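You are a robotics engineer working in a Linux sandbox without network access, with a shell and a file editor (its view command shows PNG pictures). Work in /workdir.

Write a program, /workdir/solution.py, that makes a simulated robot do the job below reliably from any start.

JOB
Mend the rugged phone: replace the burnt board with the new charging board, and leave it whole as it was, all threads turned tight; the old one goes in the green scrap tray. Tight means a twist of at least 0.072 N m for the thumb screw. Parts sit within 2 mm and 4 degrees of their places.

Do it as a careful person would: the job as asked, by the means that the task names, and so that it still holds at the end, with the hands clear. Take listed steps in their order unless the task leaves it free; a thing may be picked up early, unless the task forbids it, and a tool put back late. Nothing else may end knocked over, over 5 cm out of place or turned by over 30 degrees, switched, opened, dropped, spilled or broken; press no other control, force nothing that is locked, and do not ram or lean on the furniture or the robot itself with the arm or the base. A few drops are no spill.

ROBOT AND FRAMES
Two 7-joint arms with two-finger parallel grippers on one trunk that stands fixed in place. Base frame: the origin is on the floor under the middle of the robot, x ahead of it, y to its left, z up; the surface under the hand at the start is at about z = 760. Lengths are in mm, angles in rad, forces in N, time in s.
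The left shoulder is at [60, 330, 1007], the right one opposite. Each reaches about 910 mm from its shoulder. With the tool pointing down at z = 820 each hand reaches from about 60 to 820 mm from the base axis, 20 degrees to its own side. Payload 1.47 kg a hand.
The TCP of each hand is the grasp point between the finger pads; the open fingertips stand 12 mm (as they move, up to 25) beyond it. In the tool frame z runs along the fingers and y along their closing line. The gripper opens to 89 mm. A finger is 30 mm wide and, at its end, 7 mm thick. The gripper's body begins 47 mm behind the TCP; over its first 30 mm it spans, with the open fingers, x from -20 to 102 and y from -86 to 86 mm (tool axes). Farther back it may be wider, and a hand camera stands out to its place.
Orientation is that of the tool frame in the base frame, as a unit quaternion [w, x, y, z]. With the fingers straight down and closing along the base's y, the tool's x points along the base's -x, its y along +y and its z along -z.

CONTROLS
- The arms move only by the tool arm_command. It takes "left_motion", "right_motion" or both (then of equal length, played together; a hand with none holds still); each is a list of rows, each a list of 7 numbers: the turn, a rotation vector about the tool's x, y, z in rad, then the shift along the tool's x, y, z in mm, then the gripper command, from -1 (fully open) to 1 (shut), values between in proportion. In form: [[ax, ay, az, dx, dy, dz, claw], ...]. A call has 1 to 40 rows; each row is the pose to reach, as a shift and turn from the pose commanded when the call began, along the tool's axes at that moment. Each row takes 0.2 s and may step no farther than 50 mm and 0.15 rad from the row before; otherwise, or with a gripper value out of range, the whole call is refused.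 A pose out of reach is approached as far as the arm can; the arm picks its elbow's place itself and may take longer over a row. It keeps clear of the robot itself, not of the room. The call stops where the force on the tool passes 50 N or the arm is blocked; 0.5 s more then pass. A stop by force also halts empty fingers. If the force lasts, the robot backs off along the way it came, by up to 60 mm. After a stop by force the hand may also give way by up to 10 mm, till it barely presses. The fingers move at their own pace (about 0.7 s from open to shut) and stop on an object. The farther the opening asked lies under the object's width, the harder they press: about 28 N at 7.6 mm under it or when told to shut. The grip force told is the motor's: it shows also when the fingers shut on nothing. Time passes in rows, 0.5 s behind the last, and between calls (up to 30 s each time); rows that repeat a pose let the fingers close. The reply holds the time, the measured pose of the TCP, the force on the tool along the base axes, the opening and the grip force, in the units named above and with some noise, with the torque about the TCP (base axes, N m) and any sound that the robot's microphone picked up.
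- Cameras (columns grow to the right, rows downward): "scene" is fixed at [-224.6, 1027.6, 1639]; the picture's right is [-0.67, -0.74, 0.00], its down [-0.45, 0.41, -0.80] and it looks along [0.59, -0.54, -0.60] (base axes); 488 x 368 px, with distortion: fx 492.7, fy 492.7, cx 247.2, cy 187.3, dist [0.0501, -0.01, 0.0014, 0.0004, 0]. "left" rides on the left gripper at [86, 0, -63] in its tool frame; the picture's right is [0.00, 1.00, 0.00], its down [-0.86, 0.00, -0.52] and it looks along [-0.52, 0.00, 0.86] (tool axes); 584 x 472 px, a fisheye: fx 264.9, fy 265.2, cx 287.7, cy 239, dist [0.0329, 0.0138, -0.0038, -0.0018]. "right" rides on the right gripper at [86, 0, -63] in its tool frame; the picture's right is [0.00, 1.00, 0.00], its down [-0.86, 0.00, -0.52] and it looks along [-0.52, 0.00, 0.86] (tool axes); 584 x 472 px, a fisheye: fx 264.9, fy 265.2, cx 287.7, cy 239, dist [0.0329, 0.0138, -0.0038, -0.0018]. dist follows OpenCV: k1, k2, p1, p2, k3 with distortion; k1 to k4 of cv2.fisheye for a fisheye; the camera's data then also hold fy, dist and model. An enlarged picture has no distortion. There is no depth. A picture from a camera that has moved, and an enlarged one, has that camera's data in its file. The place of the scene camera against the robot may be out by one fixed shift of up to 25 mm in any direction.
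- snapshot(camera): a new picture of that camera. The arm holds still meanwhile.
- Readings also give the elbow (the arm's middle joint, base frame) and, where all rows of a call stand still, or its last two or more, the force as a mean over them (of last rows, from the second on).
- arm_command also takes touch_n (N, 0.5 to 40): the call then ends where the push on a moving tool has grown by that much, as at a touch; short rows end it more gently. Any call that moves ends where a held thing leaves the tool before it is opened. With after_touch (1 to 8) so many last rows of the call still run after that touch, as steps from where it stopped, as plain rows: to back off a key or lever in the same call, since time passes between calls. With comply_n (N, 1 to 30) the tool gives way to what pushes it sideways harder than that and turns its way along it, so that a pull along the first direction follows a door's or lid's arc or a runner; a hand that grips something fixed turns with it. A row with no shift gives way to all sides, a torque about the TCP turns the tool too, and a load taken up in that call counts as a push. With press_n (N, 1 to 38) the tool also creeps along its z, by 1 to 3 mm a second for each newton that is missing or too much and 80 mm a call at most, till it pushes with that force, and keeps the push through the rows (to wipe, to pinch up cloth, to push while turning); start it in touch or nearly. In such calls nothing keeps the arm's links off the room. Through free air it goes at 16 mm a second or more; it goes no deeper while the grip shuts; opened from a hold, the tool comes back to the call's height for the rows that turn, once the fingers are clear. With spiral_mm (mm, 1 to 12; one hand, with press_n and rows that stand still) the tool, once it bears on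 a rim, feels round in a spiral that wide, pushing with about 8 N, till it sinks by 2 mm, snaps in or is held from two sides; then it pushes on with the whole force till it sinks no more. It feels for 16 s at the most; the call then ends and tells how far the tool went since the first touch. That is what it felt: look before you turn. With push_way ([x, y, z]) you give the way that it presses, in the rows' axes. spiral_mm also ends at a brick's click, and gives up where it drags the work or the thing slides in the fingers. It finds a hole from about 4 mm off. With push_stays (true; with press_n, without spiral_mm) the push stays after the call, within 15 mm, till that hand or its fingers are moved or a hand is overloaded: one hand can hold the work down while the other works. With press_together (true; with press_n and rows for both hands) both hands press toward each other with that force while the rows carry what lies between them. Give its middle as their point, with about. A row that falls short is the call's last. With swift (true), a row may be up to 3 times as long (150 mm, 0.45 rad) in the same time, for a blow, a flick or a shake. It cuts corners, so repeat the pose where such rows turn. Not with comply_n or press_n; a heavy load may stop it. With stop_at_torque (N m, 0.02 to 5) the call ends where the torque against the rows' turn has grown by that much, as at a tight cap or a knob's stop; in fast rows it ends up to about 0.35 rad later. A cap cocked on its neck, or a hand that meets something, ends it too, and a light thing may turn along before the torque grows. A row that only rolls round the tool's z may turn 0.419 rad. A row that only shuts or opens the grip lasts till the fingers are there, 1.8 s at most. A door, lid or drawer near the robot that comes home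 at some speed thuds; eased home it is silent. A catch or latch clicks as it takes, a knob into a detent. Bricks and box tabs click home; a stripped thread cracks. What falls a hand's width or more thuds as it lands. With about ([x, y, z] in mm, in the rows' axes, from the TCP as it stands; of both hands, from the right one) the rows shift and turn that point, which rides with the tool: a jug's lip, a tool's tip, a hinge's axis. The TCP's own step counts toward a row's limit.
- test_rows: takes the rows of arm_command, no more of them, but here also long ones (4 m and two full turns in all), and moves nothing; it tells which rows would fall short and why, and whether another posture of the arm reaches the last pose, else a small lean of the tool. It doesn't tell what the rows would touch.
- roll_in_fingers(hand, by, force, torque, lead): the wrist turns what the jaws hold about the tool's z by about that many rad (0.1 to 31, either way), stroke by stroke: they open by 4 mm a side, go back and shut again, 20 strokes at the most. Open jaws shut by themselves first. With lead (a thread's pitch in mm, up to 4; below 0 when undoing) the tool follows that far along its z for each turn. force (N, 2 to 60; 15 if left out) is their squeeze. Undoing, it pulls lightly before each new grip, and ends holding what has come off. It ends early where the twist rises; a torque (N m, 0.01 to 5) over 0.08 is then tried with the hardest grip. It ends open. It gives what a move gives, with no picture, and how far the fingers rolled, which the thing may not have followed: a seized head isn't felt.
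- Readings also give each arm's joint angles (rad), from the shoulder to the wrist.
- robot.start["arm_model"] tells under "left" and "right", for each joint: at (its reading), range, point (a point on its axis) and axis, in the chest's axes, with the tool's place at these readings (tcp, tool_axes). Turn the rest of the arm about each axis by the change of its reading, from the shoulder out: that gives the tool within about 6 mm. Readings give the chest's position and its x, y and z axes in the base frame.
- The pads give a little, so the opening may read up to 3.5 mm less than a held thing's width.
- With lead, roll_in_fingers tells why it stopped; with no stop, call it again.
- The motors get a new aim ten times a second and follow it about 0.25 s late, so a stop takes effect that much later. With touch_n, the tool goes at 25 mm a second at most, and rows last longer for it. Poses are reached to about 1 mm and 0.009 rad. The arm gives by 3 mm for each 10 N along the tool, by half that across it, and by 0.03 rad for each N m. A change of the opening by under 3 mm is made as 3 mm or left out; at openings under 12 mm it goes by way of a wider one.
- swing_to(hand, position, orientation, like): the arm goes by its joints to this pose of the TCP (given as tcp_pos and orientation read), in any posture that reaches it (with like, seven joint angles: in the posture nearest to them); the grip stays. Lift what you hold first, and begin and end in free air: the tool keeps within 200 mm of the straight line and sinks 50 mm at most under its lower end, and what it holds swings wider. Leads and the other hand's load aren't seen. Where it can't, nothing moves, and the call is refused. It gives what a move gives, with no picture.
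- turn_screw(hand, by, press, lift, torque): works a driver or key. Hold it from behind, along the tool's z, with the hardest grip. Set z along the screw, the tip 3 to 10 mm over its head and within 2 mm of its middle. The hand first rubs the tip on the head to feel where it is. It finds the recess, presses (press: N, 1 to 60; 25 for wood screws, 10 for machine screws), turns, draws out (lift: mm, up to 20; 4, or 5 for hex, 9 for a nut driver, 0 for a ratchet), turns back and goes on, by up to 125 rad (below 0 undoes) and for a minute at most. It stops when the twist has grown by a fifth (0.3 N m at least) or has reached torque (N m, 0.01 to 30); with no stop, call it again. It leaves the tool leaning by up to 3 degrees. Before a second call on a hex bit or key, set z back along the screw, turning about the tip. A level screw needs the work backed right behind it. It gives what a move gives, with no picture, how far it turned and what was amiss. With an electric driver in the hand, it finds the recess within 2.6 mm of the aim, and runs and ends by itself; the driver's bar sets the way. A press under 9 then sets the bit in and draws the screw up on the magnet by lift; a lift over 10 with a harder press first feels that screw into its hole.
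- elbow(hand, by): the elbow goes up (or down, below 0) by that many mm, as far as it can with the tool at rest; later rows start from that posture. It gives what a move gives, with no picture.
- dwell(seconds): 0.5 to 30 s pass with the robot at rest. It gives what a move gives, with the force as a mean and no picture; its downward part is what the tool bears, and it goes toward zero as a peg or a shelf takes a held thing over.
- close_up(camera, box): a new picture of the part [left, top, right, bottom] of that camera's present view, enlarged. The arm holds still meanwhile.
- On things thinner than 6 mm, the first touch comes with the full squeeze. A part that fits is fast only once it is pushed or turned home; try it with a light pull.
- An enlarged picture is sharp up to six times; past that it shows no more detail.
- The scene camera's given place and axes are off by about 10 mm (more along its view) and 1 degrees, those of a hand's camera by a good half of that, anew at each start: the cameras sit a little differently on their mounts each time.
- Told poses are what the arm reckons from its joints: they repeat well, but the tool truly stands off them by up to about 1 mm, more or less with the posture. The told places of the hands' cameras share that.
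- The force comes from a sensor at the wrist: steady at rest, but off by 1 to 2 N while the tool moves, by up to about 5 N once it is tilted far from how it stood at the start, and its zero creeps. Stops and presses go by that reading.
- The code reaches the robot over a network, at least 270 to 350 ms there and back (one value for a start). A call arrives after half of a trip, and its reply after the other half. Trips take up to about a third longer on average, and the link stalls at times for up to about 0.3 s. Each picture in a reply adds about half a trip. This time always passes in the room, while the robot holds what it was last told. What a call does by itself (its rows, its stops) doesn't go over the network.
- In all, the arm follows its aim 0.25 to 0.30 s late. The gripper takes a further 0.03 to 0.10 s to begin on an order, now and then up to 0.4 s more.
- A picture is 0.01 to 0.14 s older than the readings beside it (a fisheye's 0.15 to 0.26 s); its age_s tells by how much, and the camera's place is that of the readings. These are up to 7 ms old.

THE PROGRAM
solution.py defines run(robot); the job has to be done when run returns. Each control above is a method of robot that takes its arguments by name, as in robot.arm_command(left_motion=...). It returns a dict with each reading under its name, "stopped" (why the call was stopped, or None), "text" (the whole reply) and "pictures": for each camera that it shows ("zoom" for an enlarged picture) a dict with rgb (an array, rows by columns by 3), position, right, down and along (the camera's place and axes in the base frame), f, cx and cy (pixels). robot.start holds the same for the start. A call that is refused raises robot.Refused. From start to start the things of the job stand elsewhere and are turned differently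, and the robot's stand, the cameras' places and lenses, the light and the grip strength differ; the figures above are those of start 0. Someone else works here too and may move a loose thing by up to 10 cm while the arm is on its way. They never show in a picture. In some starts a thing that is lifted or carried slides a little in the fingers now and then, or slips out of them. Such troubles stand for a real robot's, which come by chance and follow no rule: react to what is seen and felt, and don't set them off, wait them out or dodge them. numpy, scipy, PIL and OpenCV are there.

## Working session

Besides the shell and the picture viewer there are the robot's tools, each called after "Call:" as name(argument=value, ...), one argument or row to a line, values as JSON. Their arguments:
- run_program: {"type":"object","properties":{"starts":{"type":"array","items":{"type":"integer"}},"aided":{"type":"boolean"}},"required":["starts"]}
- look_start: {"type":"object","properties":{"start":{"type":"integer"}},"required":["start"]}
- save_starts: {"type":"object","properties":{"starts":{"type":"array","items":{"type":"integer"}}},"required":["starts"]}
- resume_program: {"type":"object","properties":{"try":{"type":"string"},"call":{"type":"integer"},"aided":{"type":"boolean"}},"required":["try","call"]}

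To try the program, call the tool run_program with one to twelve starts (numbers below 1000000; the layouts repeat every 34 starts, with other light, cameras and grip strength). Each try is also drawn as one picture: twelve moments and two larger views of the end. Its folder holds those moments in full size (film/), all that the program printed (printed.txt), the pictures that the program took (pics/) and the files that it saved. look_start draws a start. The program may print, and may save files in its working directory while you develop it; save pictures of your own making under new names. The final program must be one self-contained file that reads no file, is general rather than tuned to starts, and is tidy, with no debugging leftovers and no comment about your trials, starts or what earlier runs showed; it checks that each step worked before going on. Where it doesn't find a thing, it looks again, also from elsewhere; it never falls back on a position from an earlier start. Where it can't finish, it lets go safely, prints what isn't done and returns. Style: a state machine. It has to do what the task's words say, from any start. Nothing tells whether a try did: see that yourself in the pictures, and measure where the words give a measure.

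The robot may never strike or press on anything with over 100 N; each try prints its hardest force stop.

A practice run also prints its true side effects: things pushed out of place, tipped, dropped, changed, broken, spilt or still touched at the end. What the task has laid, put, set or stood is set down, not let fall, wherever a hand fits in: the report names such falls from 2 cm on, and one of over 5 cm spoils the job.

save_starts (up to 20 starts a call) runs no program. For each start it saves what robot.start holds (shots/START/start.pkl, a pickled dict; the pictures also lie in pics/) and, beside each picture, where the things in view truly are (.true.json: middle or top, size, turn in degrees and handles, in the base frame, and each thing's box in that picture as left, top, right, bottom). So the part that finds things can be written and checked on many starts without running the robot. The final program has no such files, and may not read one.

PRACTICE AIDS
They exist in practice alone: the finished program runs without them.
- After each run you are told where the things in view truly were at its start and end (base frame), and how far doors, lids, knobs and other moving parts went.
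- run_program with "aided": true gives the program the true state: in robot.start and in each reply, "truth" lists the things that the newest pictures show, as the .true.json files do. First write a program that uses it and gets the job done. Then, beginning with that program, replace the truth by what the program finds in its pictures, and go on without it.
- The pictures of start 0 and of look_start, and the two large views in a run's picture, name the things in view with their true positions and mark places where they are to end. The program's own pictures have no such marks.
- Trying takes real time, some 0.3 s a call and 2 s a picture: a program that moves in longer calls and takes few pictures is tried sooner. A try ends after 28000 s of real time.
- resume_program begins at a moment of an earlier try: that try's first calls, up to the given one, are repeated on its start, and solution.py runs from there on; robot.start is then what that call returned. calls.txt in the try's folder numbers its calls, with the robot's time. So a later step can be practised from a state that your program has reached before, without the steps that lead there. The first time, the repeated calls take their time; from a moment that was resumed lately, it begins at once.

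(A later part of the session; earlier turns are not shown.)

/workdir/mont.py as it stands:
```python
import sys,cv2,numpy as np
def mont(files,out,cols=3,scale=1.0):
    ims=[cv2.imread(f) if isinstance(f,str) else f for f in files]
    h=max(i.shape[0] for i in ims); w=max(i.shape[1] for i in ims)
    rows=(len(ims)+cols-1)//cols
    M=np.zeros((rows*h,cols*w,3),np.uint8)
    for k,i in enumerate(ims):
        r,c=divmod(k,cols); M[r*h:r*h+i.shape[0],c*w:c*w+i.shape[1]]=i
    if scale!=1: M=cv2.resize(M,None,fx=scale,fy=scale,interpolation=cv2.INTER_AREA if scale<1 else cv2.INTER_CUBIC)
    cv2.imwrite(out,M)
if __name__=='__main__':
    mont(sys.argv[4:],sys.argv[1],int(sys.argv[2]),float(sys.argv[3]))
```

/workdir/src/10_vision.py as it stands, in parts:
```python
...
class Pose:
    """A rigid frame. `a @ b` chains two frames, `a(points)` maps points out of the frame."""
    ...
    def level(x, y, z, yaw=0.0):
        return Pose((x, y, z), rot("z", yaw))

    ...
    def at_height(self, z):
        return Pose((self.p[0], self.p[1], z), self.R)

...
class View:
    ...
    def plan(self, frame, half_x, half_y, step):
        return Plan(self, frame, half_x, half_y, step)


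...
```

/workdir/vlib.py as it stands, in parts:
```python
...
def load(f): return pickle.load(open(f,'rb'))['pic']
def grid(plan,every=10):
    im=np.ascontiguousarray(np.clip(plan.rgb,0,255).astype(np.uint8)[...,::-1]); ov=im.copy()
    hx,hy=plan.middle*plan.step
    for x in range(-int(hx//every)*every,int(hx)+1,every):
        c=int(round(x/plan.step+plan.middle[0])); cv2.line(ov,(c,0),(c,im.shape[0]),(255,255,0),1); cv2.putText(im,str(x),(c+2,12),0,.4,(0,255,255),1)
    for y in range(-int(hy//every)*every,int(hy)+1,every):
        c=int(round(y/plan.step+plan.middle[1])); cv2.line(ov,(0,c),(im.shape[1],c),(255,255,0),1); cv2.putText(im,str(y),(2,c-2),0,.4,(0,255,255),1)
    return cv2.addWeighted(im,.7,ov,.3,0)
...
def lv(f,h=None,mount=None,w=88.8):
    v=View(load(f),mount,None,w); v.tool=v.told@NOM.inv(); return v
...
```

```bash
cd /workdir && cat src/10_vision.py src/20_match.py src/30_parts.py && cat vlib.py t2.py
```

```text
# ---------------------------------------------------------------- geometry

UP = np.array([0.0, 0.0, 1.0])
OPEN = 88.8


def tip_length(width):
    """How far the fingertips stand beyond the TCP at an opening."""
    return float(np.interp(width, (0, 14, 26, 40, 56, 72, OPEN), (24.5, 25.3, 25.3, 24.3, 22.1, 18.2, 12.2)))


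def rot(axis, angle):
    return Rotation.from_euler(axis, angle).as_matrix()


def rotvec(v):
    return Rotation.from_rotvec(v).as_matrix()


def wrap(angle):
    return (angle + np.pi) % (2 * np.pi) - np.pi


class Pose:
    """A rigid frame. `a @ b` chains two frames, `a(points)` maps points out of the frame."""

    def __init__(self, p=(0, 0, 0), R=None):
        self.p = np.array(p, float)
        self.R = np.eye(3) if R is None else np.array(R, float)

    @staticmethod
    def level(x, y, z, yaw=0.0):
        return Pose((x, y, z), rot("z", yaw))

    def __matmul__(self, other):
        return Pose(self(other.p), self.R @ other.R)

    def __call__(self, points):
        return np.asarray(points, float) @ self.R.T + self.p

    def inv(self):
        return Pose(-self.R.T @ self.p, self.R.T)

    def moved(self, shift):
        return Pose(self.p + shift, self.R)

    def at_height(self, z):
        return Pose((self.p[0], self.p[1], z), self.R)

    def nudged(self, six):
        """Shifted and turned along its own axes by [dx, dy, dz, rx, ry, rz]."""
        return self @ Pose(six[:3], rotvec(six[3:]))

    @property
    def yaw(self):
        return float(np.arctan2(self.R[1, 0], self.R[0, 0]))

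    @property
    def tilt(self):
        return float(np.arccos(np.clip(abs(self.R[2, 2]), 0, 1)))

    @property
    def angle(self):
        return float(np.linalg.norm(Rotation.from_matrix(self.R).as_rotvec()))


def rectangle(x0, x1, y0, y1):
    return np.array([[x0, y0], [x1, y0], [x1, y1], [x0, y1]], float)


def disc(x, y, radius, corners=20):
    a = np.arange(corners) * 2 * np.pi / corners
    return np.c_[x + radius * np.cos(a), y + radius * np.sin(a)]


def raised(outline, z):
    return np.c_[outline, np.full(len(outline), z)]


# ---------------------------------------------------------------- pictures

class View:
    """A picture and the camera that took it; `mount` corrects the camera's told place."""

    def __init__(self, picture, mount=None, tool=None, width=OPEN):
        self.picture, self.tool, self.width = picture, tool, width
        self.rgb = np.asarray(picture["rgb"], np.float32)
        u, _, vt = np.linalg.svd(np.column_stack([picture[k] for k in ("right", "down", "along")]))
        self.told = Pose(picture["position"], u @ vt)
        self.camera = self.told @ (mount or Pose())

    def project(self, points, camera=None):
        x, y, z = np.atleast_2d((camera or self.camera).inv()(points)).T
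        pic = self.picture
        if pic.get("model") == "fisheye":
            r = np.hypot(x, y) + 1e-9
            t = np.arctan2(r, z)
            scale = t * np.polyval([*pic["dist"][3::-1], 1], t * t) / r
        else:
            scale = 1 / np.maximum(z, 1e-3)
        return np.c_[pic["cx"] + pic["f"] * x * scale, pic["cy"] + pic.get("fy", pic["f"]) * y * scale]

    def inside(self, uv, margin=1):
        rows, columns = self.rgb.shape[:2]
        return ((uv[..., 0] >= margin) & (uv[..., 0] < columns - 1 - margin)
                & (uv[..., 1] >= margin) & (uv[..., 1] < rows - 1 - margin))

    def hidden(self, points):
        """Which points the hand's own fingers cover."""
        covered = np.zeros(len(points), bool)
        if self.tool is None:
            return covered
        eye = self.tool.inv()(self.camera.p)
        rays = self.tool.inv()(points) - eye + 1e-9
        for side in (-1, 1):
            corners = np.array([[-16, side * (self.width / 2 - 0.5), -50],
                                [16, side * (self.width / 2 + 14), tip_length(self.width) + 1]])
            hits = (corners[:, None] - eye) / rays
            enter, leave = hits.min(0).max(1), hits.max(0).min(1)
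            covered |= (enter < leave) & (enter < 1)
        return covered

    def pixels_per_mm(self, point):
        return self.picture["f"] / np.linalg.norm(point - self.camera.p)

    def plan(self, frame, half_x, half_y, step):
        return Plan(self, frame, half_x, half_y, step)


class Plan:
    """A view resampled onto the x-y plane of a frame: columns run along x, rows along y."""

    def __init__(self, view, frame, half_x, half_y, step):
        self.frame, self.step = frame, step
        self.middle = np.array([round(half_x / step), round(half_y / step)])
        columns, rows = np.meshgrid(np.arange(2 * self.middle[0] + 1), np.arange(2 * self.middle[1] + 1))
        self.points = self.point(np.c_[columns.ravel(), rows.ravel()]).reshape(*rows.shape, 3)
        uv = view.project(self.points.reshape(-1, 3)).reshape(*rows.shape, 2).astype(np.float32)
        rgb = view.rgb
        blur = 0.4 * step * view.pixels_per_mm(frame.p)
        if blur > 0.5:
            rgb = cv2.GaussianBlur(rgb, (0, 0), blur)
        self.rgb = cv2.remap(rgb, uv[..., 0], uv[..., 1], cv2.INTER_LINEAR, borderMode=cv2.BORDER_REPLICATE)
        self.seen = view.inside(uv)

    def point(self, cells):
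        return self.frame(raised((np.atleast_2d(cells) - self.middle) * self.step, 0))

    def cell(self, points):
        return np.atleast_2d(self.frame.inv()(points))[:, :2] / self.step + self.middle
# ---------------------------------------------------------------- matching patterns to pictures

class Patch:
    """A flat, evenly coloured area of a part. With `against`, its rim serves for exact fits."""

    def __init__(self, outline, z, colour, against=None):
        self.outline, self.z = np.asarray(outline, float), z
        self.colour = None if colour is None else np.array(colour, float)
        self.against = against


class Pattern:
    """What a part looks like from above, in its own frame."""

    def __init__(self, patches, spacing):
        self.patches = patches
        points, normals, weights = [], [], []
        for patch in patches:
            if patch.against is None:
                continue
            weight = patch.colour - patch.against
            for a, b in zip(patch.outline, np.roll(patch.outline, -1, axis=0)):
                length = np.linalg.norm(b - a)
                count = max(1, int(length / spacing))
                for k in range(count):
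                    points.append([*(a + (b - a) * (k + 1) / (count + 1)), patch.z])
                    normals.append([(b[1] - a[1]) / length, (a[0] - b[0]) / length, 0])
                    weights.append(weight / np.linalg.norm(weight))
        self.points, self.normals, self.weights = map(np.array, (points, normals, weights))
        self.radius = max(np.linalg.norm(patch.outline, axis=1).max() for patch in patches)

    def paint(self, yaw, step):
        """The pattern as a small picture and the mask of its known cells."""
        fine, half = 3, int(self.radius / step) + 2
        size = 2 * half + 1
        canvas = np.zeros((size * fine, size * fine, 4), np.float32)
        for patch in self.patches:
            cells = (patch.outline @ rot("z", yaw)[:2, :2].T / step + half + 0.5) * fine - 0.5
            value = (0, 0, 0, 0) if patch.colour is None else (*patch.colour, 1)
            cv2.fillPoly(canvas, [np.round(cells * 16).astype(np.int32)], value, shift=4)
        canvas = cv2.resize(canvas, (size, size), interpolation=cv2.INTER_AREA)
        cover = cv2.GaussianBlur(canvas, (0, 0), 0.7)
        return cover[..., :3] / np.maximum(cover[..., 3:], 1e-3), (canvas[..., 3] > 0.9).astype(np.float32)


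def search(view, pattern, around, reach, yaws, step, keep=3):
    """The likeliest level poses of a pattern within `reach` of a point, as (likeness, pose)."""
    half = reach + pattern.radius + 3 * step
    plan = view.plan(Pose(around), half, half, step)
    image = plan.rgb - plan.rgb.mean()
    squares = (image ** 2).sum(2)
    best = best_yaw = None
    for yaw in yaws:
        colours, mask = pattern.paint(yaw, step)
        cells = mask.sum()
        template = (colours - (colours * mask[..., None]).sum() / (3 * cells)) * mask[..., None]
        product = cv2.matchTemplate(image, template.astype(np.float32), cv2.TM_CCORR)
        total = cv2.matchTemplate(image.sum(2), mask, cv2.TM_CCORR)
        spread = cv2.matchTemplate(squares, mask, cv2.TM_CCORR) - total ** 2 / (3 * cells)
        likeness = product / np.sqrt((np.maximum(spread, 0) + 200 * cells) * (template ** 2).sum())
        if best is None:
            best, best_yaw = likeness, np.full(likeness.shape, yaw)
        best_yaw = np.where(likeness > best, yaw, best_yaw)
        best = np.maximum(best, likeness)
    rim = (image.shape[0] - best.shape[0]) // 2
    best = np.where(plan.seen[rim:-rim, rim:-rim], best, -1).astype(np.float32)
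    found = []
    for _ in range(keep):
        _, likeness, _, cell = cv2.minMaxLoc(best)
        found.append((likeness, Pose(plan.point(np.add(cell, rim))[0], rot("z", best_yaw[cell[1], cell[0]]))))
        cv2.circle(best, cell, max(2, int(4 / step)), -1, -1)
    return found


class Edges:
    """Where a pattern's rims truly lie in a view, sought within `reach` mm of where a pose puts them."""

    def __init__(self, view, pattern, pose, reach, camera=None):
        world = pose(pattern.points)
        normals = pattern.normals @ pose.R.T
        uv = view.project(world, camera)
        along = view.project(world + np.cross(pose.R[:, 2], normals), camera) - uv
        along /= np.linalg.norm(along, axis=1, keepdims=True) + 1e-9
        across = np.c_[-along[:, 1], along[:, 0]]
        scale = ((view.project(world + normals, camera) - uv) * across).sum(1)
        across *= np.sign(scale)[:, None]
        scale = np.maximum(np.abs(scale), 1e-3)
        span = int(2 * np.clip(reach * np.median(scale), 2, 40)) + 6
        offsets = 0.5 * np.arange(-span, span + 1)
        profile = 0
        for side in (-1.0, 0.0, 1.0):
            at = (uv + side * along)[:, None] + offsets[:, None] * across[:, None]
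            at = at.astype(np.float32)
            colours = cv2.remap(view.rgb, at[..., 0], at[..., 1], cv2.INTER_CUBIC)
            profile = profile + (colours * pattern.weights[:, None]).sum(2) / 3
        fall = -2 * ndimage.gaussian_filter1d(profile, 2.0, axis=1, order=1)
        rows = np.arange(len(uv))
        peak = 5 + np.argmax((fall * (1 - 0.4 * (offsets / offsets[-1]) ** 2))[:, 5:-5], axis=1)
        before, here, after = (fall[rows, peak + k] for k in (-1, 0, 1))
        shift = np.clip((after - before) / np.maximum(2 * (2 * here - before - after), 1e-6), -1, 1)
        self.visible = view.inside(uv, 4) & ~view.hidden(world)
        strong = (here > 3.0) & (here >= before - 0.05 * here) & (here >= after - 0.05 * here)
        self.used = self.visible & strong
        self.view, self.points = view, pattern.points[self.used]
        self.across, self.scale = across[self.used], scale[self.used]
        self.pixels = (uv + (offsets[peak] + 0.5 * shift)[:, None] * across)[self.used]

    def misses(self, pose, camera=None):
        """How far, in mm, each rim point lies from the edge found for it."""
        if not len(self.points):
            return np.zeros(0)
        return ((self.view.project(pose(self.points), camera) - self.pixels) * self.across).sum(1) / self.scale

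    def agreement(self, pose, camera=None):
        near = np.abs(self.misses(pose, camera)) < np.maximum(0.3, 0.8 / self.scale)
        return near.sum() / max(self.visible.sum(), 0.4 * len(self.visible))


def robust(misses, scale):
    return np.sign(misses) * np.sqrt(np.log1p((misses / scale) ** 2))


LEVEL = (30, 30, 0.01, 1e-4, 1e-4, 0.5)
FREE = (30, 30, 30, 0.5, 0.5, 0.5)


def fit(views, pattern, pose, doubt=LEVEL, reaches=(2.5, 1.2, 0.6)):
    """Refines a pose on the edges in some views; `doubt` is how far each of its six numbers may be off."""
    doubt, six = np.array(doubt, float), np.zeros(6)
    for reach in reaches:
        edges = [Edges(view, pattern, pose.nudged(six * doubt), reach) for view in views]

        def errors(x):
            trial = pose.nudged(x * doubt)
            return np.concatenate([robust(e.misses(trial), 0.25 * reach) for e in edges] + [x])

        six = least_squares(errors, six, x_scale="jac", max_nfev=25).x
    pose = pose.nudged(six * doubt)
    return pose, float(np.mean([e.agreement(pose) for e in edges]))


def solve_mount(sightings, pattern, pose, pose_doubt):
    """How a hand's camera truly sits, and where the pattern is, from (view, fitted pose) pairs."""
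    doubt = np.r_[[6, 6, 6, 0.012, 0.012, 0.012], pose_doubt]
    edges = [Edges(view, pattern, seen, 0.6) for view, seen in sightings]
    targets = [view.camera.inv()(seen(pattern.points[::12])) for view, seen in sightings]

    def unpack(x):
        x = x * doubt
        return Pose(x[:3], rotvec(x[3:6])), pose.nudged(x[6:])

    def rough(x):
        mount, trial = unpack(x)
        return np.concatenate([((view.told @ mount).inv()(trial(pattern.points[::12])) - target).ravel()
                               for (view, _), target in zip(sightings, targets)] + [x])

    def exact(x):
        mount, trial = unpack(x)
        return np.concatenate([robust(e.misses(trial, e.view.told @ mount), 0.4) for e in edges] + [x])

    x = least_squares(exact, least_squares(rough, np.zeros(12)).x, x_scale="jac", max_nfev=40).x
    mount, pose = unpack(x)
    return mount, pose, max(np.median(np.abs(e.misses(pose, e.view.told @ mount))) for e in edges)
# ---------------------------------------------------------------- the parts

ORANGE, SLATE, WHITE = (215, 110, 55), (70, 70, 75), (215, 215, 225)

SHELL_PATTERN = Pattern(
    [Patch([[-86, -28], [-76, -38], [76, -38], [86, -28], [86, 28], [76, 38], [-76, 38], [-86, 28]], 0, ORANGE),
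     Patch(rectangle(-69.2, -51.2, 0, 30), 0, SLATE)]
    + [Patch(rectangle(x - 1.22, x + 1.22, y, y + 18), 0.3, SLATE, ORANGE)
       for x in -35 + 8 * np.arange(13) for y in (-32, 14)]
    + [Patch(rectangle(-25, 25, -9, 9), 0, SLATE), Patch(disc(-77, 0, 12), 0, None), Patch(disc(77, 0, 12), 0, None)],
    spacing=3.0)
import numpy as np, cv2, pickle, glob, sys, time
from scipy.spatial.transform import Rotation
from scipy.optimize import least_squares
from scipy import ndimage
from mont import mont
for f in sorted(glob.glob('/workdir/src/[1-8]*.py')): exec(compile(open(f).read(),f,'exec'))
def load(f): return pickle.load(open(f,'rb'))['pic']
def grid(plan,every=10):
    im=np.ascontiguousarray(np.clip(plan.rgb,0,255).astype(np.uint8)[...,::-1]); ov=im.copy()
    hx,hy=plan.middle*plan.step
    for x in range(-int(hx//every)*every,int(hx)+1,every):
        c=int(round(x/plan.step+plan.middle[0])); cv2.line(ov,(c,0),(c,im.shape[0]),(255,255,0),1); cv2.putText(im,str(x),(c+2,12),0,.4,(0,255,255),1)
    for y in range(-int(hy//every)*every,int(hy)+1,every):
        c=int(round(y/plan.step+plan.middle[1])); cv2.line(ov,(0,c),(im.shape[1],c),(255,255,0),1); cv2.putText(im,str(y),(2,c-2),0,.4,(0,255,255),1)
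    return cv2.addWeighted(im,.7,ov,.3,0)
np.set_printoptions(precision=2,suppress=True,linewidth=160)
def Rq(q): return Rotation.from_quat([q[1],q[2],q[3],q[0]]).as_matrix()
NOM=Pose((86,0,-63),np.column_stack([[0,1,0],[-.8549,0,-.5188],[-.5188,0,.8549]]))
def lv(f,h=None,mount=None,w=88.8):
    v=View(load(f),mount,None,w); v.tool=v.told@NOM.inv(); return v
def ps(p): return '%s yaw %.2f tilt %.2f'%(p.p,np.degrees(p.yaw),np.degrees(p.tilt))
def six(m): return '%s %s'%(m.p,np.degrees(Rotation.from_matrix(m.R).as_rotvec()))
from vlib import *
M={}
for s in (0,17,21,2):
    T=pickle.load(open(f'runs/009_start{s}/T.pkl','rb'))
    ph=[t for t in T.values() if t['name']=='rugged phone'][0]; c=np.array([*ph['centre'][:2],797.]); yaw=np.radians(ph['yaw'])
    print('start',s,c,ph['yaw'])
    S=[]
    for n in ('r0z','r1z','r2z','l0z'):
        v=lv(f'runs/009_start{s}/{n}.pkl','right' if n[0]=='r' else 'left'); t=time.time()
        f=search(v,SHELL_PATTERN,c,25,yaw+np.radians(np.arange(-6,7,3)),1.5)
        p,a=fit([v],SHELL_PATTERN,f[0][1],FREE,(3,2,1.2,.6))
        print('  ',n,np.array([x[0] for x in f]),ps(p),round(a,2),round(time.time()-t,2))
        S.append((v,p))
    m,p,e=solve_mount(S[:3],SHELL_PATTERN,Pose.level(*S[0][1].p[:2],797,S[0][1].yaw),(30,30,.01,1e-4,1e-4,.3))
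    print('  mount',six(m),'pose',ps(p),e)
    for v,q in S[:3]:
        v2=View(v.picture,m,v.tool,v.width); q2,a=fit([v2],SHELL_PATTERN,p,FREE); print('     ',ps(q2),round(a,2))
    ml,p2,e=solve_mount(S[3:],SHELL_PATTERN,p,(.01,.01,.01,1e-4,1e-4,1e-4))
    print('  left',six(ml),e)
    v=lv(f'runs/009_start{s}/lbz.pkl','left',ml)
    M[s]=dict(right=(m.p,m.R),left=(ml.p,ml.R),pose=(p.p,p.R))
pickle.dump(M,open('mounts.pkl','wb'))
```

```bash
cd /workdir && sed -i 's/797/795/g' t2.py && python3 t2.py && cat t3.py t4.py t5.py | head -120; ls runs/007_start0 runs/008_start0 runs/009_start0
```

```text
start 0 [541.  -2. 795.] -64.0
   r0z [0.86 0.83 0.81] [540.58  -5.68 801.08] yaw -64.28 tilt 0.69 0.98 0.13
   r1z [0.88 0.86 0.83] [538.91  -0.96 800.47] yaw -64.33 tilt 0.80 1.0 0.08
   r2z [0.9  0.89 0.88] [543.03   0.88 800.81] yaw -64.32 tilt 0.75 1.0 0.07
   l0z [0.9  0.84 0.82] [551.6   -6.31 788.57] yaw -64.01 tilt 1.01 1.0 0.07
  mount [ 1.1  -0.9   5.33] [0.33 0.69 0.26] pose [541.8   -2.17 795.  ] yaw -64.19 tilt 0.00 0.07623783795886555
      [541.63  -2.15 795.26] yaw -64.14 tilt 0.12 0.98
      [541.76  -2.22 794.99] yaw -64.19 tilt 0.04 1.0
      [541.83  -2.18 795.07] yaw -64.18 tilt 0.12 1.0
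  left [  2.24  -0.9  -10.9 ] [ 0.94 -0.13  0.11] 0.024975843294681978
start 17 [ 582. -161.  795.] -62.0
   r0z [0.89 0.85 0.82] [ 592.96 -162.1   791.58] yaw -62.28 tilt 0.52 0.98 0.07
   r1z [0.91 0.85 0.84] [ 579.67 -172.36  790.96] yaw -62.28 tilt 0.66 1.0 0.1
   r2z [0.93 0.87 0.86] [ 569.02 -158.83  790.71] yaw -62.26 tilt 0.74 1.0 0.09
   l0z [0.92 0.88 0.83] [ 588.28 -163.43  789.49] yaw -62.22 tilt 0.67 1.0 0.07
  mount [ 2.07 -6.52 -9.47] [ 0.48 -0.13  0.61] pose [ 581.2  -160.79  795.  ] yaw -62.88 tilt 0.00 0.04544431113215136
      [ 581.   -160.85  795.11] yaw -62.86 tilt 0.13 0.98
      [ 581.31 -160.75  794.96] yaw -62.87 tilt 0.15 1.0
      [ 581.11 -160.76  794.81] yaw -62.84 tilt 0.23 1.0
  left [-0.88 -1.5  -8.74] [0.27 0.07 0.87] 0.03305019456903264
start 21 [ 718. -281.  795.] -99.0
   r0z [0.87 0.79 0.79] [ 711.63 -278.56  791.64] yaw -98.54 tilt 0.45 0.98 0.08
   r1z [0.91 0.85 0.83] [ 720.21 -275.95  792.51] yaw -98.50 tilt 0.46 0.98 0.08
   r2z [0.93 0.85 0.85] [ 722.98 -284.15  792.59] yaw -98.47 tilt 0.22 1.0 0.07
   l0z [0.9  0.86 0.83] [ 712.69 -283.41  795.84] yaw -99.27 tilt 0.26 0.87 0.09
  mount [-2.53  4.5   0.53] [-0.57 -0.09  0.06] pose [ 717.4  -281.44  795.  ] yaw -98.62 tilt 0.00 0.12976253755960268
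      [ 717.5  -281.47  794.79] yaw -98.64 tilt 0.24 0.98
      [ 717.47 -281.4   795.14] yaw -98.60 tilt 0.14 0.98
      [ 717.37 -281.42  795.02] yaw -98.57 tilt 0.42 1.0
  left [ 1.18 -0.31  3.1 ] [-0.42  0.55 -0.25] 0.11627336846546554
start 2 [623.   0. 795.] -110.0
   r0z [0.93 0.87 0.86] [622.26   1.14 795.56] yaw -110.22 tilt 0.12 0.98 0.07
   r1z [0.92 0.85 0.85] [624.27   1.5  795.38] yaw -110.23 tilt 0.14 1.0 0.07
   r2z [0.96 0.94 0.88] [624.61  -0.75 795.45] yaw -110.22 tilt 0.17 1.0 0.07
   l0z [0.84 0.8  0.8 ] [618.93  -2.13 783.03] yaw -109.95 tilt 0.73 0.98 0.07
  mount [-1.34  0.88  0.96] [ 0.06  0.13 -0.32] pose [623.31   0.44 795.  ] yaw -109.85 tilt 0.00 0.05153554823576552
      [623.31   0.43 795.04] yaw -109.88 tilt 0.09 0.98
      [623.26   0.4  794.93] yaw -109.89 tilt 0.20 1.0
      [623.36   0.4  795.05] yaw -109.88 tilt 0.16 1.0
  left [ 2.81  5.8  -8.35] [-0.73  0.09 -0.06] 0.017609892583858637
from vlib import *
M=pickle.load(open('mounts.pkl','rb'))
P=SHELL_PATTERN
for s in (0,17,21,2):
  for n in ('r0z','r1z','r2z'):
    v=lv(f'runs/009_start{s}/{n}.pkl','right',Pose(*M[s]['right']))
    p,a=fit([v],P,Pose(*M[s]['pose']),FREE)
    e=Edges(v,P,p,.8); m=e.misses(p); N=P.normals[e.used]; Q=e.points
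    out=[]
    for nn in ((1,0),(-1,0)):
        k=(N[:,:2]@nn>.9)&(abs(m)<.6); out.append(np.median(m[k]))
    for sg in (-1,1):
      for nn in ((0,1),(0,-1)):
        k=(N[:,:2]@nn>.9)&(abs(m)<.9)&(Q[:,1]*sg>0); out.append(np.median(m[k]))
    print(s,n,np.array(out))
m=Pose(*M[0]['right']); F=Pose(*M[0]['pose'])
a=grid(lv('runs/009_start0/r2z.pkl','right',m).plan(F,95,45,.15))
b=grid(lv('runs/009_start0/r1z.pkl','right',m).plan(F.at_height(805),95,20,.15))
cv2.imwrite('v/a.png',np.vstack([a,b]))
from vlib import *
M=pickle.load(open('mounts.pkl','rb'))
m=Pose(*M[0]['right']); F=Pose(*M[0]['pose'])
ims=[]
for n in ('brd1z','brd2z','brd3z','brd4z'):
    v=lv(f'runs/008_start0/{n}.pkl','right',m); print(n,F.inv()(v.camera.p)+[0,0,797-784])
    g=(F@Pose((50,0,0))).at_height(784)
    ims.append(grid(v.plan(g,35,35,.09),5))
mont(ims,'v/a.png',2)
from vlib import *
M=pickle.load(open('mounts.pkl','rb'))
for s in (0,17,21,2):
    m=Pose(*M[s]['right']); F=Pose(*M[s]['pose'])
    V=[lv(f'runs/009_start{s}/{n}.pkl','right',m) for n in('r0z','r1z','r2z')]
    P=Pattern([Patch(disc(0,0,6.1),0,(200,200,210),(200,110,60))],1)
    print(s,[F.inv()(fit(V,P,F@Pose((u,0,8.5)),(9,9,9,1e-4,1e-4,1e-4))[0].p) for u in(-77,77)])
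m=Pose(*M[0]['right']); F=Pose(*M[0]['pose'])
B=1.7
a=grid(lv('runs/008_start0/spk_up.pkl','right',m).plan(F.at_height(783+B),90,40,.15),10)
a2=grid(lv('runs/007_start0/in0_c.pkl','right',m).plan(F.at_height(783+B),90,40,.15),10)
b=grid(lv('runs/007_start0/in0_all.pkl','right',m).plan(F.at_height(793+B),90,35,.15),10)
c=grid(lv('runs/008_start0/spk1z.pkl','right',m).plan((F@Pose((48,0,0))).at_height(793+B),30,30,.1),5)
d=grid(lv('runs/009_start0/lbz.pkl','left',Pose(*M[0]['left'])).plan(Pose.level(676,279,774.5+B,np.radians(-82)),30,30,.1),5)
cd=np.zeros((c.shape[0],a.shape[1]+1,3),np.uint8); cd[:,:601]=c; cd[:,601:1202]=d
cv2.imwrite('v/a.png',np.vstack([a2,b,cd[:,:a.shape[1]]]))
runs/007_start0:
calls.txt
film
film.png
in0.pkl
in0.png
in0_a.pkl
in0_a.png
in0_all.pkl
in0_all.png
in0_b.pkl
in0_b.png
in0_c.pkl
in0_c.png
in1.pkl
in1.png
in1_a.pkl
in1_a.png
in1_b.pkl
in1_b.png
in2.pkl
in2.png
in2_a.pkl
in2_a.png
in2_b.pkl
in2_b.png
log.txt
parked.pkl
parked.png
pics
printed.txt
solution.py

runs/008_start0:
bat_held.pkl
bat_held.png
bat_parked.pkl
bat_parked.png
bat_up.pkl
bat_up.png
brd1.pkl
brd1.png
brd1z.pkl
brd1z.png
brd2.pkl
brd2.png
brd2z.pkl
brd2z.png
brd3.pkl
brd3.png
brd3z.pkl
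brd3z.png
brd4.pkl
brd4.png
brd4z.pkl
brd4z.png
calls.txt
film
film.png
log.txt
pics
printed.txt
solution.py
spk1.pkl
spk1.png
spk1z.pkl
spk1z.png
spk_parked.pkl
spk_parked.png
spk_parked_z.pkl
spk_parked_z.png
spk_up.pkl
spk_up.png

runs/009_start0:
T.pkl
calls.txt
film
film.png
l0.pkl
l0.png
l0z.pkl
l0z.png
lb.pkl
lb.png
lbz.pkl
lbz.png
log.txt
ls.pkl
ls.png
lsz.pkl
lsz.png
pics
printed.txt
r0.pkl
r0.png
r0z.pkl
r0z.png
r1.pkl
r1.png
r1z.pkl
r1z.png
r2.pkl
r2.png
r2z.pkl
r2z.png
rs.pkl
rs.png
sc.pkl
sc.png
sc2.pkl
sc2.png
solution.py
```

View /workdir/start0/pics/000_scene.png

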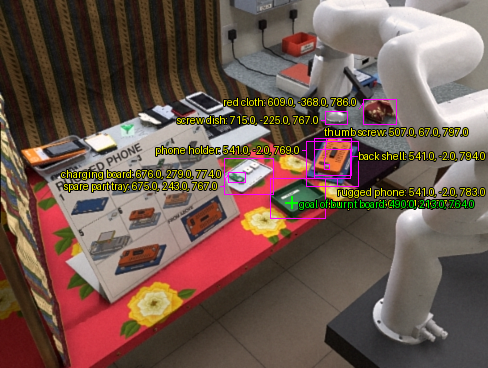

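```bash
cd /workdir && cat > t6.py <<'E'
from vlib import *
M=pickle.load(open('mounts.pkl','rb'))
m=Pose(*M[0]['right']); F=Pose(*M[0]['pose'])
a=grid(lv('runs/008_start0/spk_up.pkl','right',m).plan(F.at_height(783),110,58,.18),10)
b=grid(lv('runs/007_start0/in0_all.pkl','right',m).plan(F.at_height(793),110,58,.18),10)
cv2.imwrite('v/a.png',np.vstack([a,b]))
mont([cv2.imread('runs/008_start0/%s.png'%n) for n in ('bat_held','bat_up','bat_parked','spk1','spk1z','spk_up','spk_parked','spk_parked_z','brd1')],'v/b.png',3)
E
python3 t6.py; cat mont.py; cat x6.py | head -70
```

```text
import sys,cv2,numpy as np
def mont(files,out,cols=3,scale=1.0):
    ims=[cv2.imread(f) if isinstance(f,str) else f for f in files]
    h=max(i.shape[0] for i in ims); w=max(i.shape[1] for i in ims)
    rows=(len(ims)+cols-1)//cols
    M=np.zeros((rows*h,cols*w,3),np.uint8)
    for k,i in enumerate(ims):
        r,c=divmod(k,cols); M[r*h:r*h+i.shape[0],c*w:c*w+i.shape[1]]=i
    if scale!=1: M=cv2.resize(M,None,fx=scale,fy=scale,interpolation=cv2.INTER_AREA if scale<1 else cv2.INTER_CUBIC)
    cv2.imwrite(out,M)
if __name__=='__main__':
    mont(sys.argv[4:],sys.argv[1],int(sys.argv[2]),float(sys.argv[3]))
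def run(robot):
    b=Bot(robot); h='right'
    c=np.array([541,-2,0.]); yaw=np.radians(-64)
    ax=np.array([np.cos(yaw),np.sin(yaw),0]); Z=np.array([0,0,1.])
    def park(xy,z,w):
        b.move(h,[*xy,850],down(-np.pi/2))
        b.move(h,[*xy,z+6])
        b.move(h,[*xy,z-6],step=1.5,touch_n=3)
        b.grip(h,w,1)
        b.move(h,[*xy,860])
    def near(names=None):
        rep=robot.snapshot(camera=h)
        for t in rep['truth']:
            if t['name'] in ('burnt board','speaker box','thick battery') or 'board' in t['name']: log(t)
    def views(tag,u):
        b.move(h,c+(u-15)*ax+858*Z,down(yaw),g=-1)
        p=b.snap(h,tag+'1'); b.zoom(h,boxaround(p,c+u*ax+785*Z,75),tag+'1z')
        near()
    park((470,-350),802,30)
    b.move(h,c+3.6*ax+850*Z,down(yaw),g=claw(64))
    b.move(h,c+3.6*ax+(785.5+22.4)*Z,step=10,touch_n=5)
    b.grip(h,40,1)
    b.snap(h,'bat_held')
    b.move(h,c+3.6*ax+815*Z,step=3,hold=2)
    b.move(h,c+3.6*ax+850*Z)
    b.snap(h,'bat_up')
    park((470,-190),784,66)
    b.snap(h,'bat_parked')
    views('spk',45)
    b.move(h,c+56*ax+850*Z,down(yaw),g=claw(64))
    b.move(h,c+56*ax+(787+22.4)*Z,step=10,touch_n=5)
    b.grip(h,40,1)
    b.move(h,c+56*ax+817*Z,step=3,hold=2)
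    b.move(h,c+56*ax+850*Z)
    b.snap(h,'spk_up')
    park((560,-210),788,66)
    p=b.snap(h,'spk_parked'); b.zoom(h,boxaround(p,[560,-210,770],60),'spk_parked_z')
    views('brd',52)
    b.move(h,c+56*ax+858*Z,down(yaw+np.pi/2-0.1))
    p=b.snap(h,'brd2'); b.zoom(h,boxaround(p,c+52*ax+785*Z,70),'brd2z')
    b.move(h,c+60*ax+858*Z,down(yaw-np.pi/2))
    p=b.snap(h,'brd3'); b.zoom(h,boxaround(p,c+52*ax+785*Z,70),'brd3z')
    b.move(h,c+60*ax+858*Z,down(yaw-np.pi))
    p=b.snap(h,'brd4'); b.zoom(h,boxaround(p,c+52*ax+785*Z,70),'brd4z')
```

View /workdir/v/a.png

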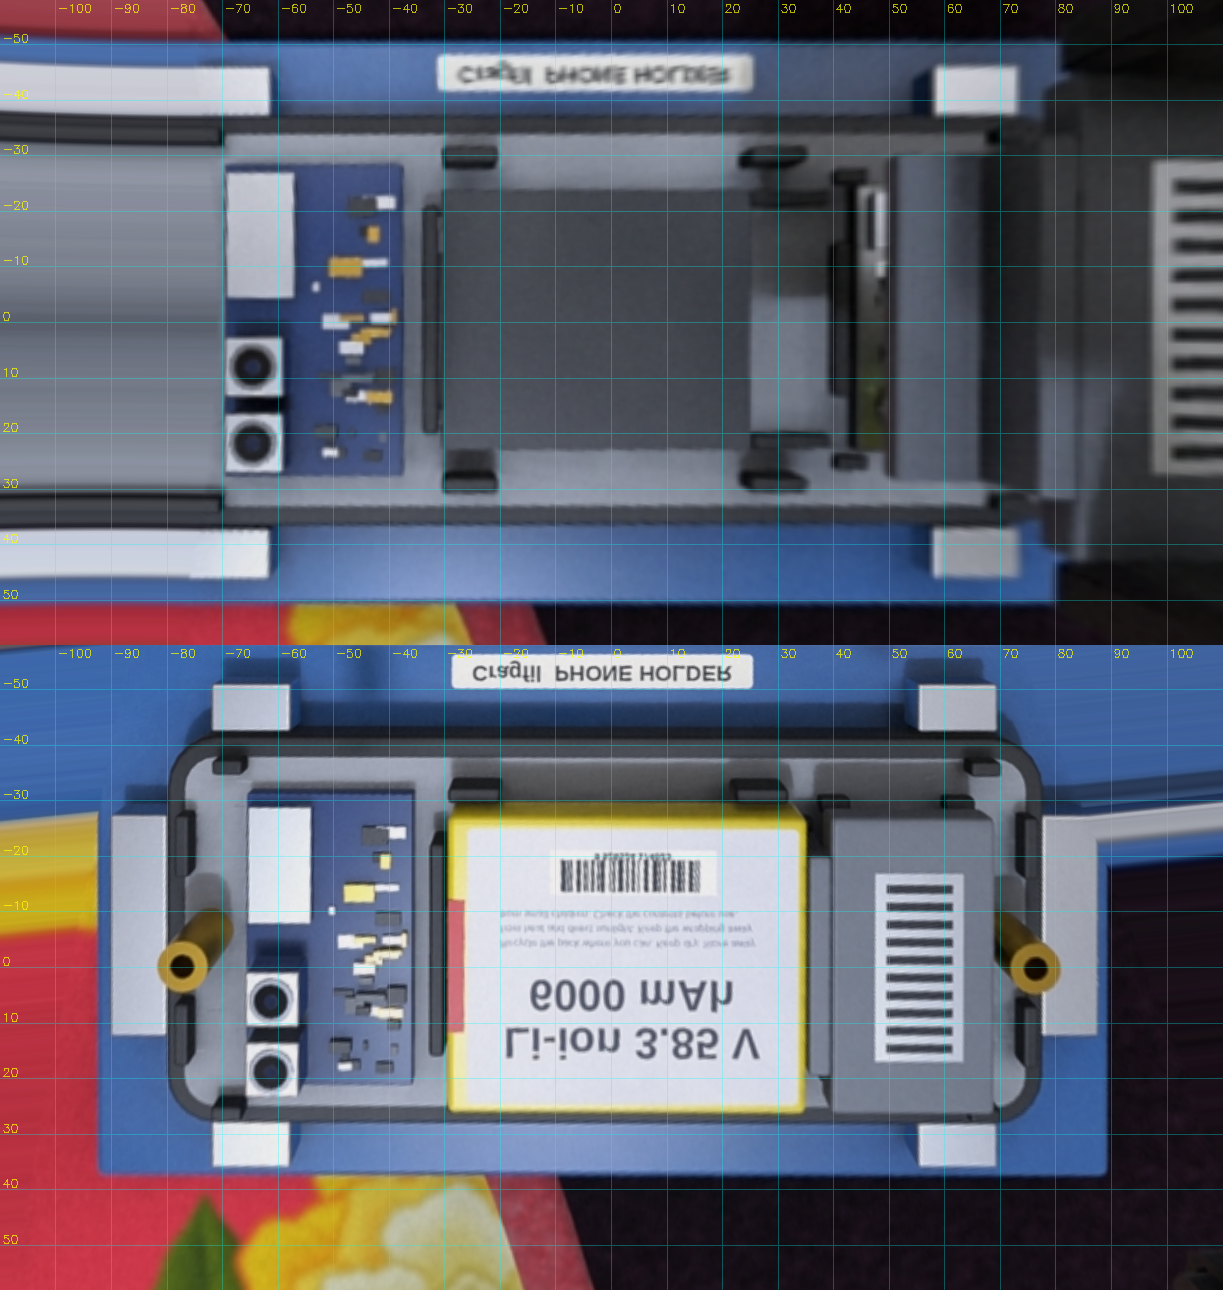

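View /workdir/v/b.png

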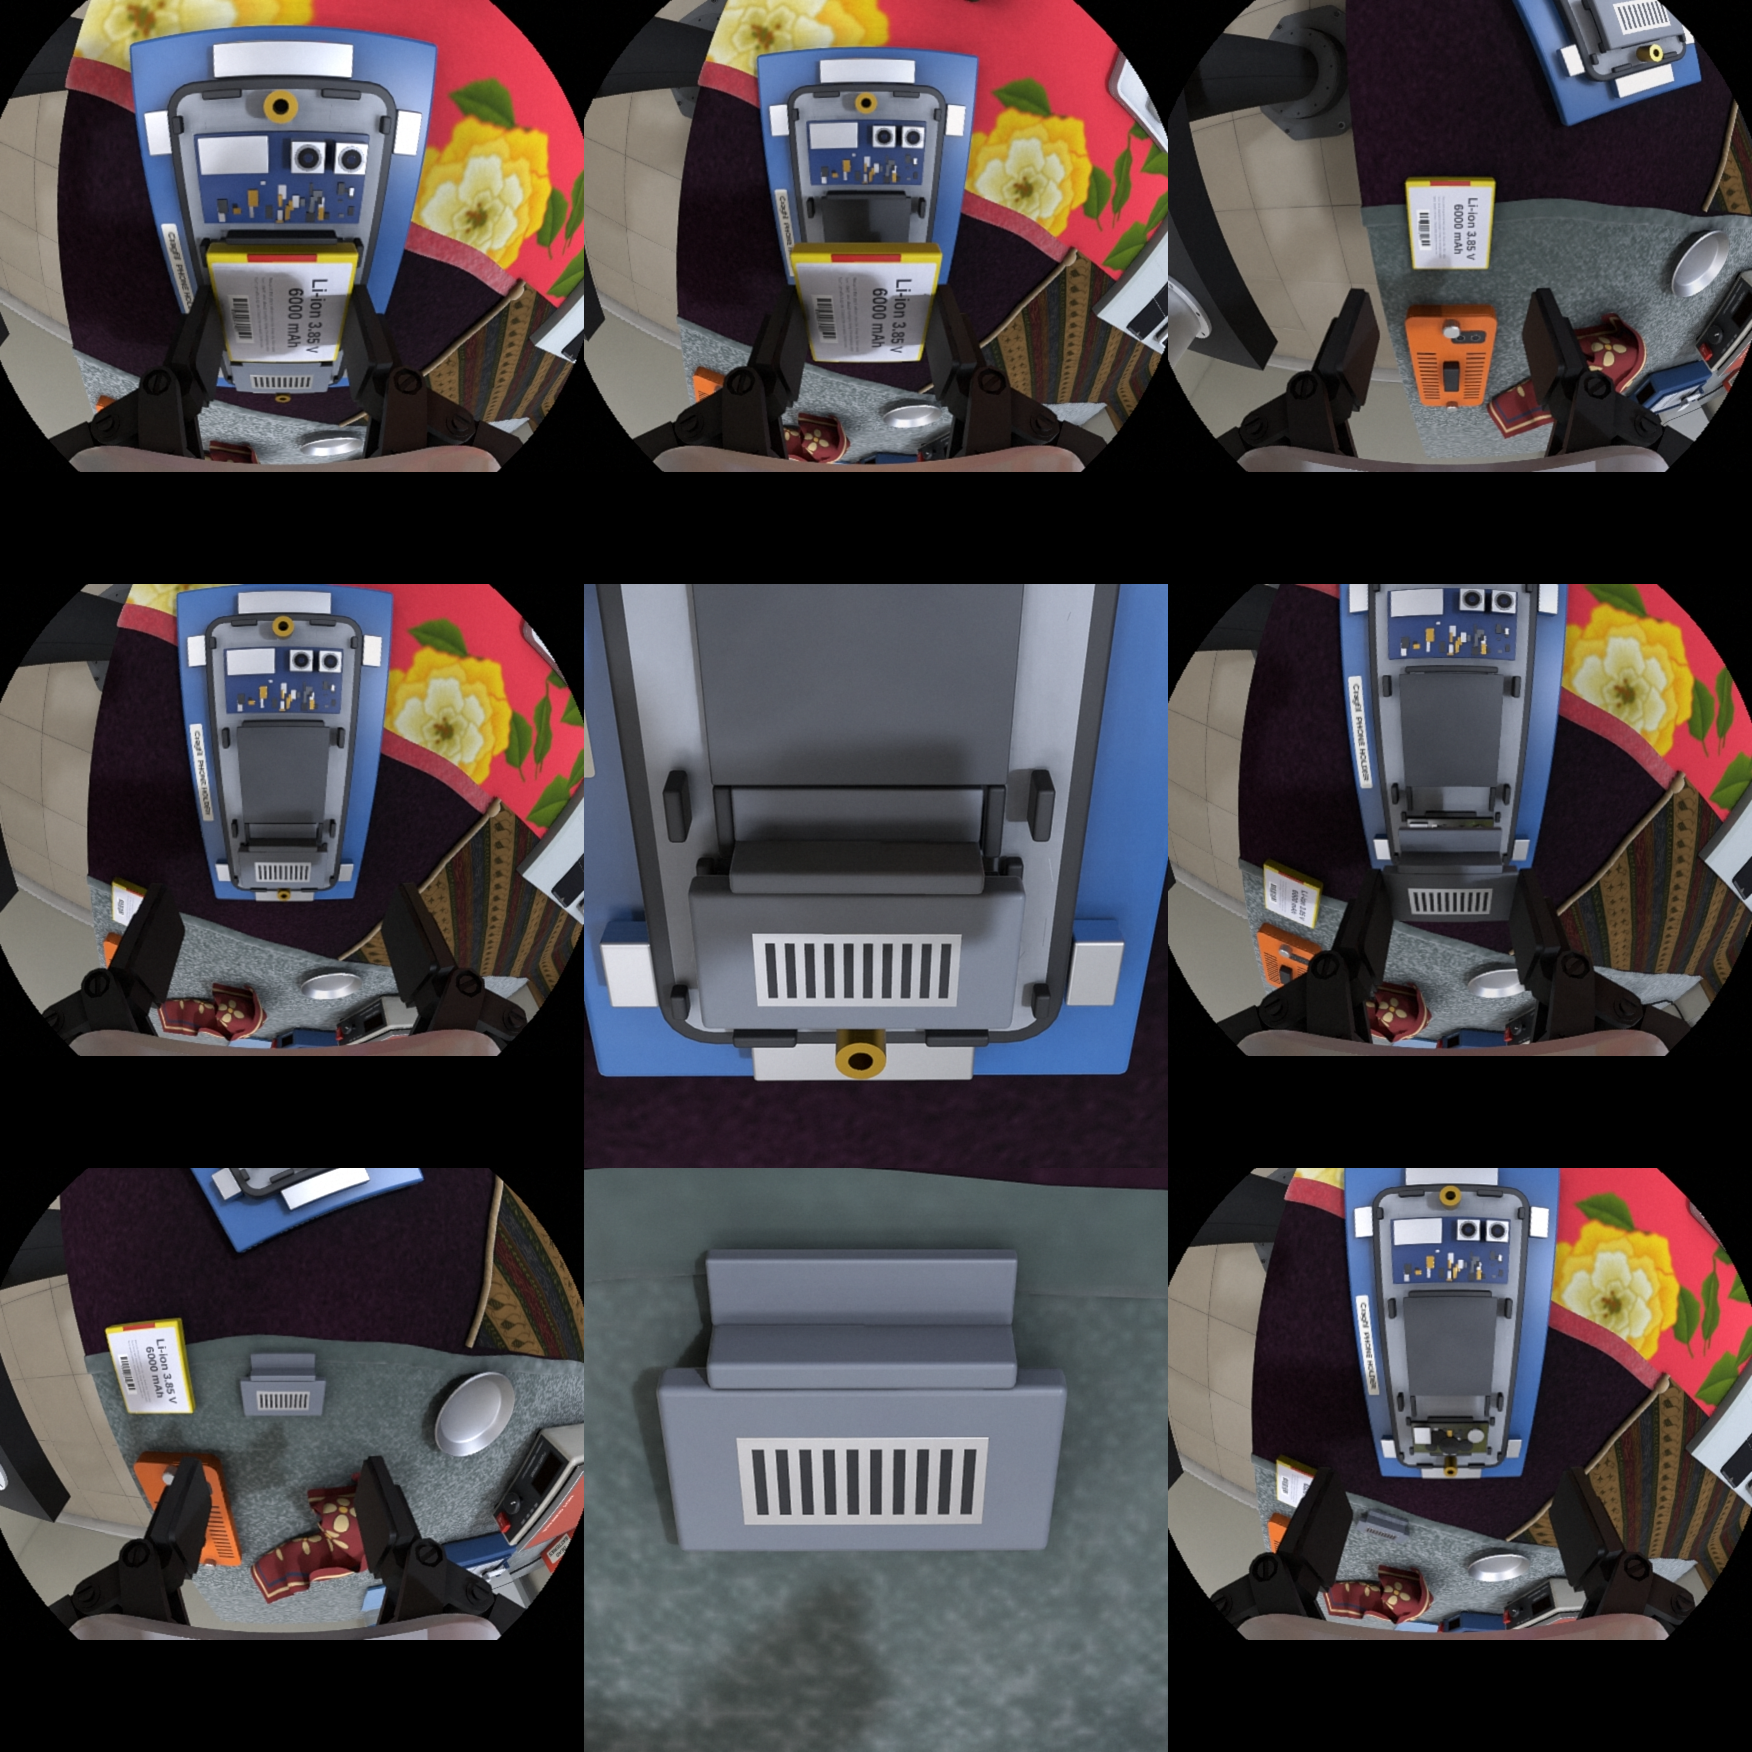

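```bash
cd /workdir && cat > t7.py <<'E'
from vlib import *
M=pickle.load(open('mounts.pkl','rb'))
m=Pose(*M[0]['right']); F=Pose(*M[0]['pose'])
ims=[]
for n in ('brd1z','brd2z','brd4z'):
    v=lv(f'runs/008_start0/{n}.pkl','right',m); print(n,F.inv()(v.camera.p)+[0,0,795-784])
    g=(F@Pose((56,0,0))).at_height(787)
    ims.append(grid(v.plan(g,26,33,.1),5))
for s in (0,17,21):
    T=pickle.load(open(f'runs/009_start{s}/T.pkl','rb'))
    t=[t for t in T.values() if t['name']=='charging board'][0]; print(t)
    v=lv(f'runs/009_start{s}/lbz.pkl','left',Pose(*M[s]['left']))
    g=Pose.level(*t['centre'][:2],777,np.radians(t['yaw'])); print(g.inv()(v.camera.p))
    ims.append(grid(v.plan(g,26,33,.1),5))
mont(ims,'v/a.png',3)
E
python3 t7.py
```

```text
brd1z [-47.35   0.53 132.48]
brd2z [ 46.99 -84.29 132.68]
brd4z [144.64  -1.16 131.98]
{'name': 'charging board', 'centre': [676.0, 279.0, 774.0], 'size': [24.0, 48.0, 6.0], 'yaw': -82.0, 'tilt': 0, 'foot_top_z': [771.0, 777.0]}
[  1.79  63.46 172.46]
{'name': 'charging board', 'centre': [769.0, 107.0, 774.0], 'size': [24.0, 48.0, 6.0], 'yaw': -87.0, 'tilt': 0, 'foot_top_z': [771.0, 777.0]}
[ -0.83  62.41 169.93]
{'name': 'charging board', 'centre': [867.0, 127.0, 774.0], 'size': [24.0, 48.0, 6.0], 'yaw': -99.0, 'tilt': 0, 'foot_top_z': [771.0, 777.0]}
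[  2.29  -1.02 168.79]
```

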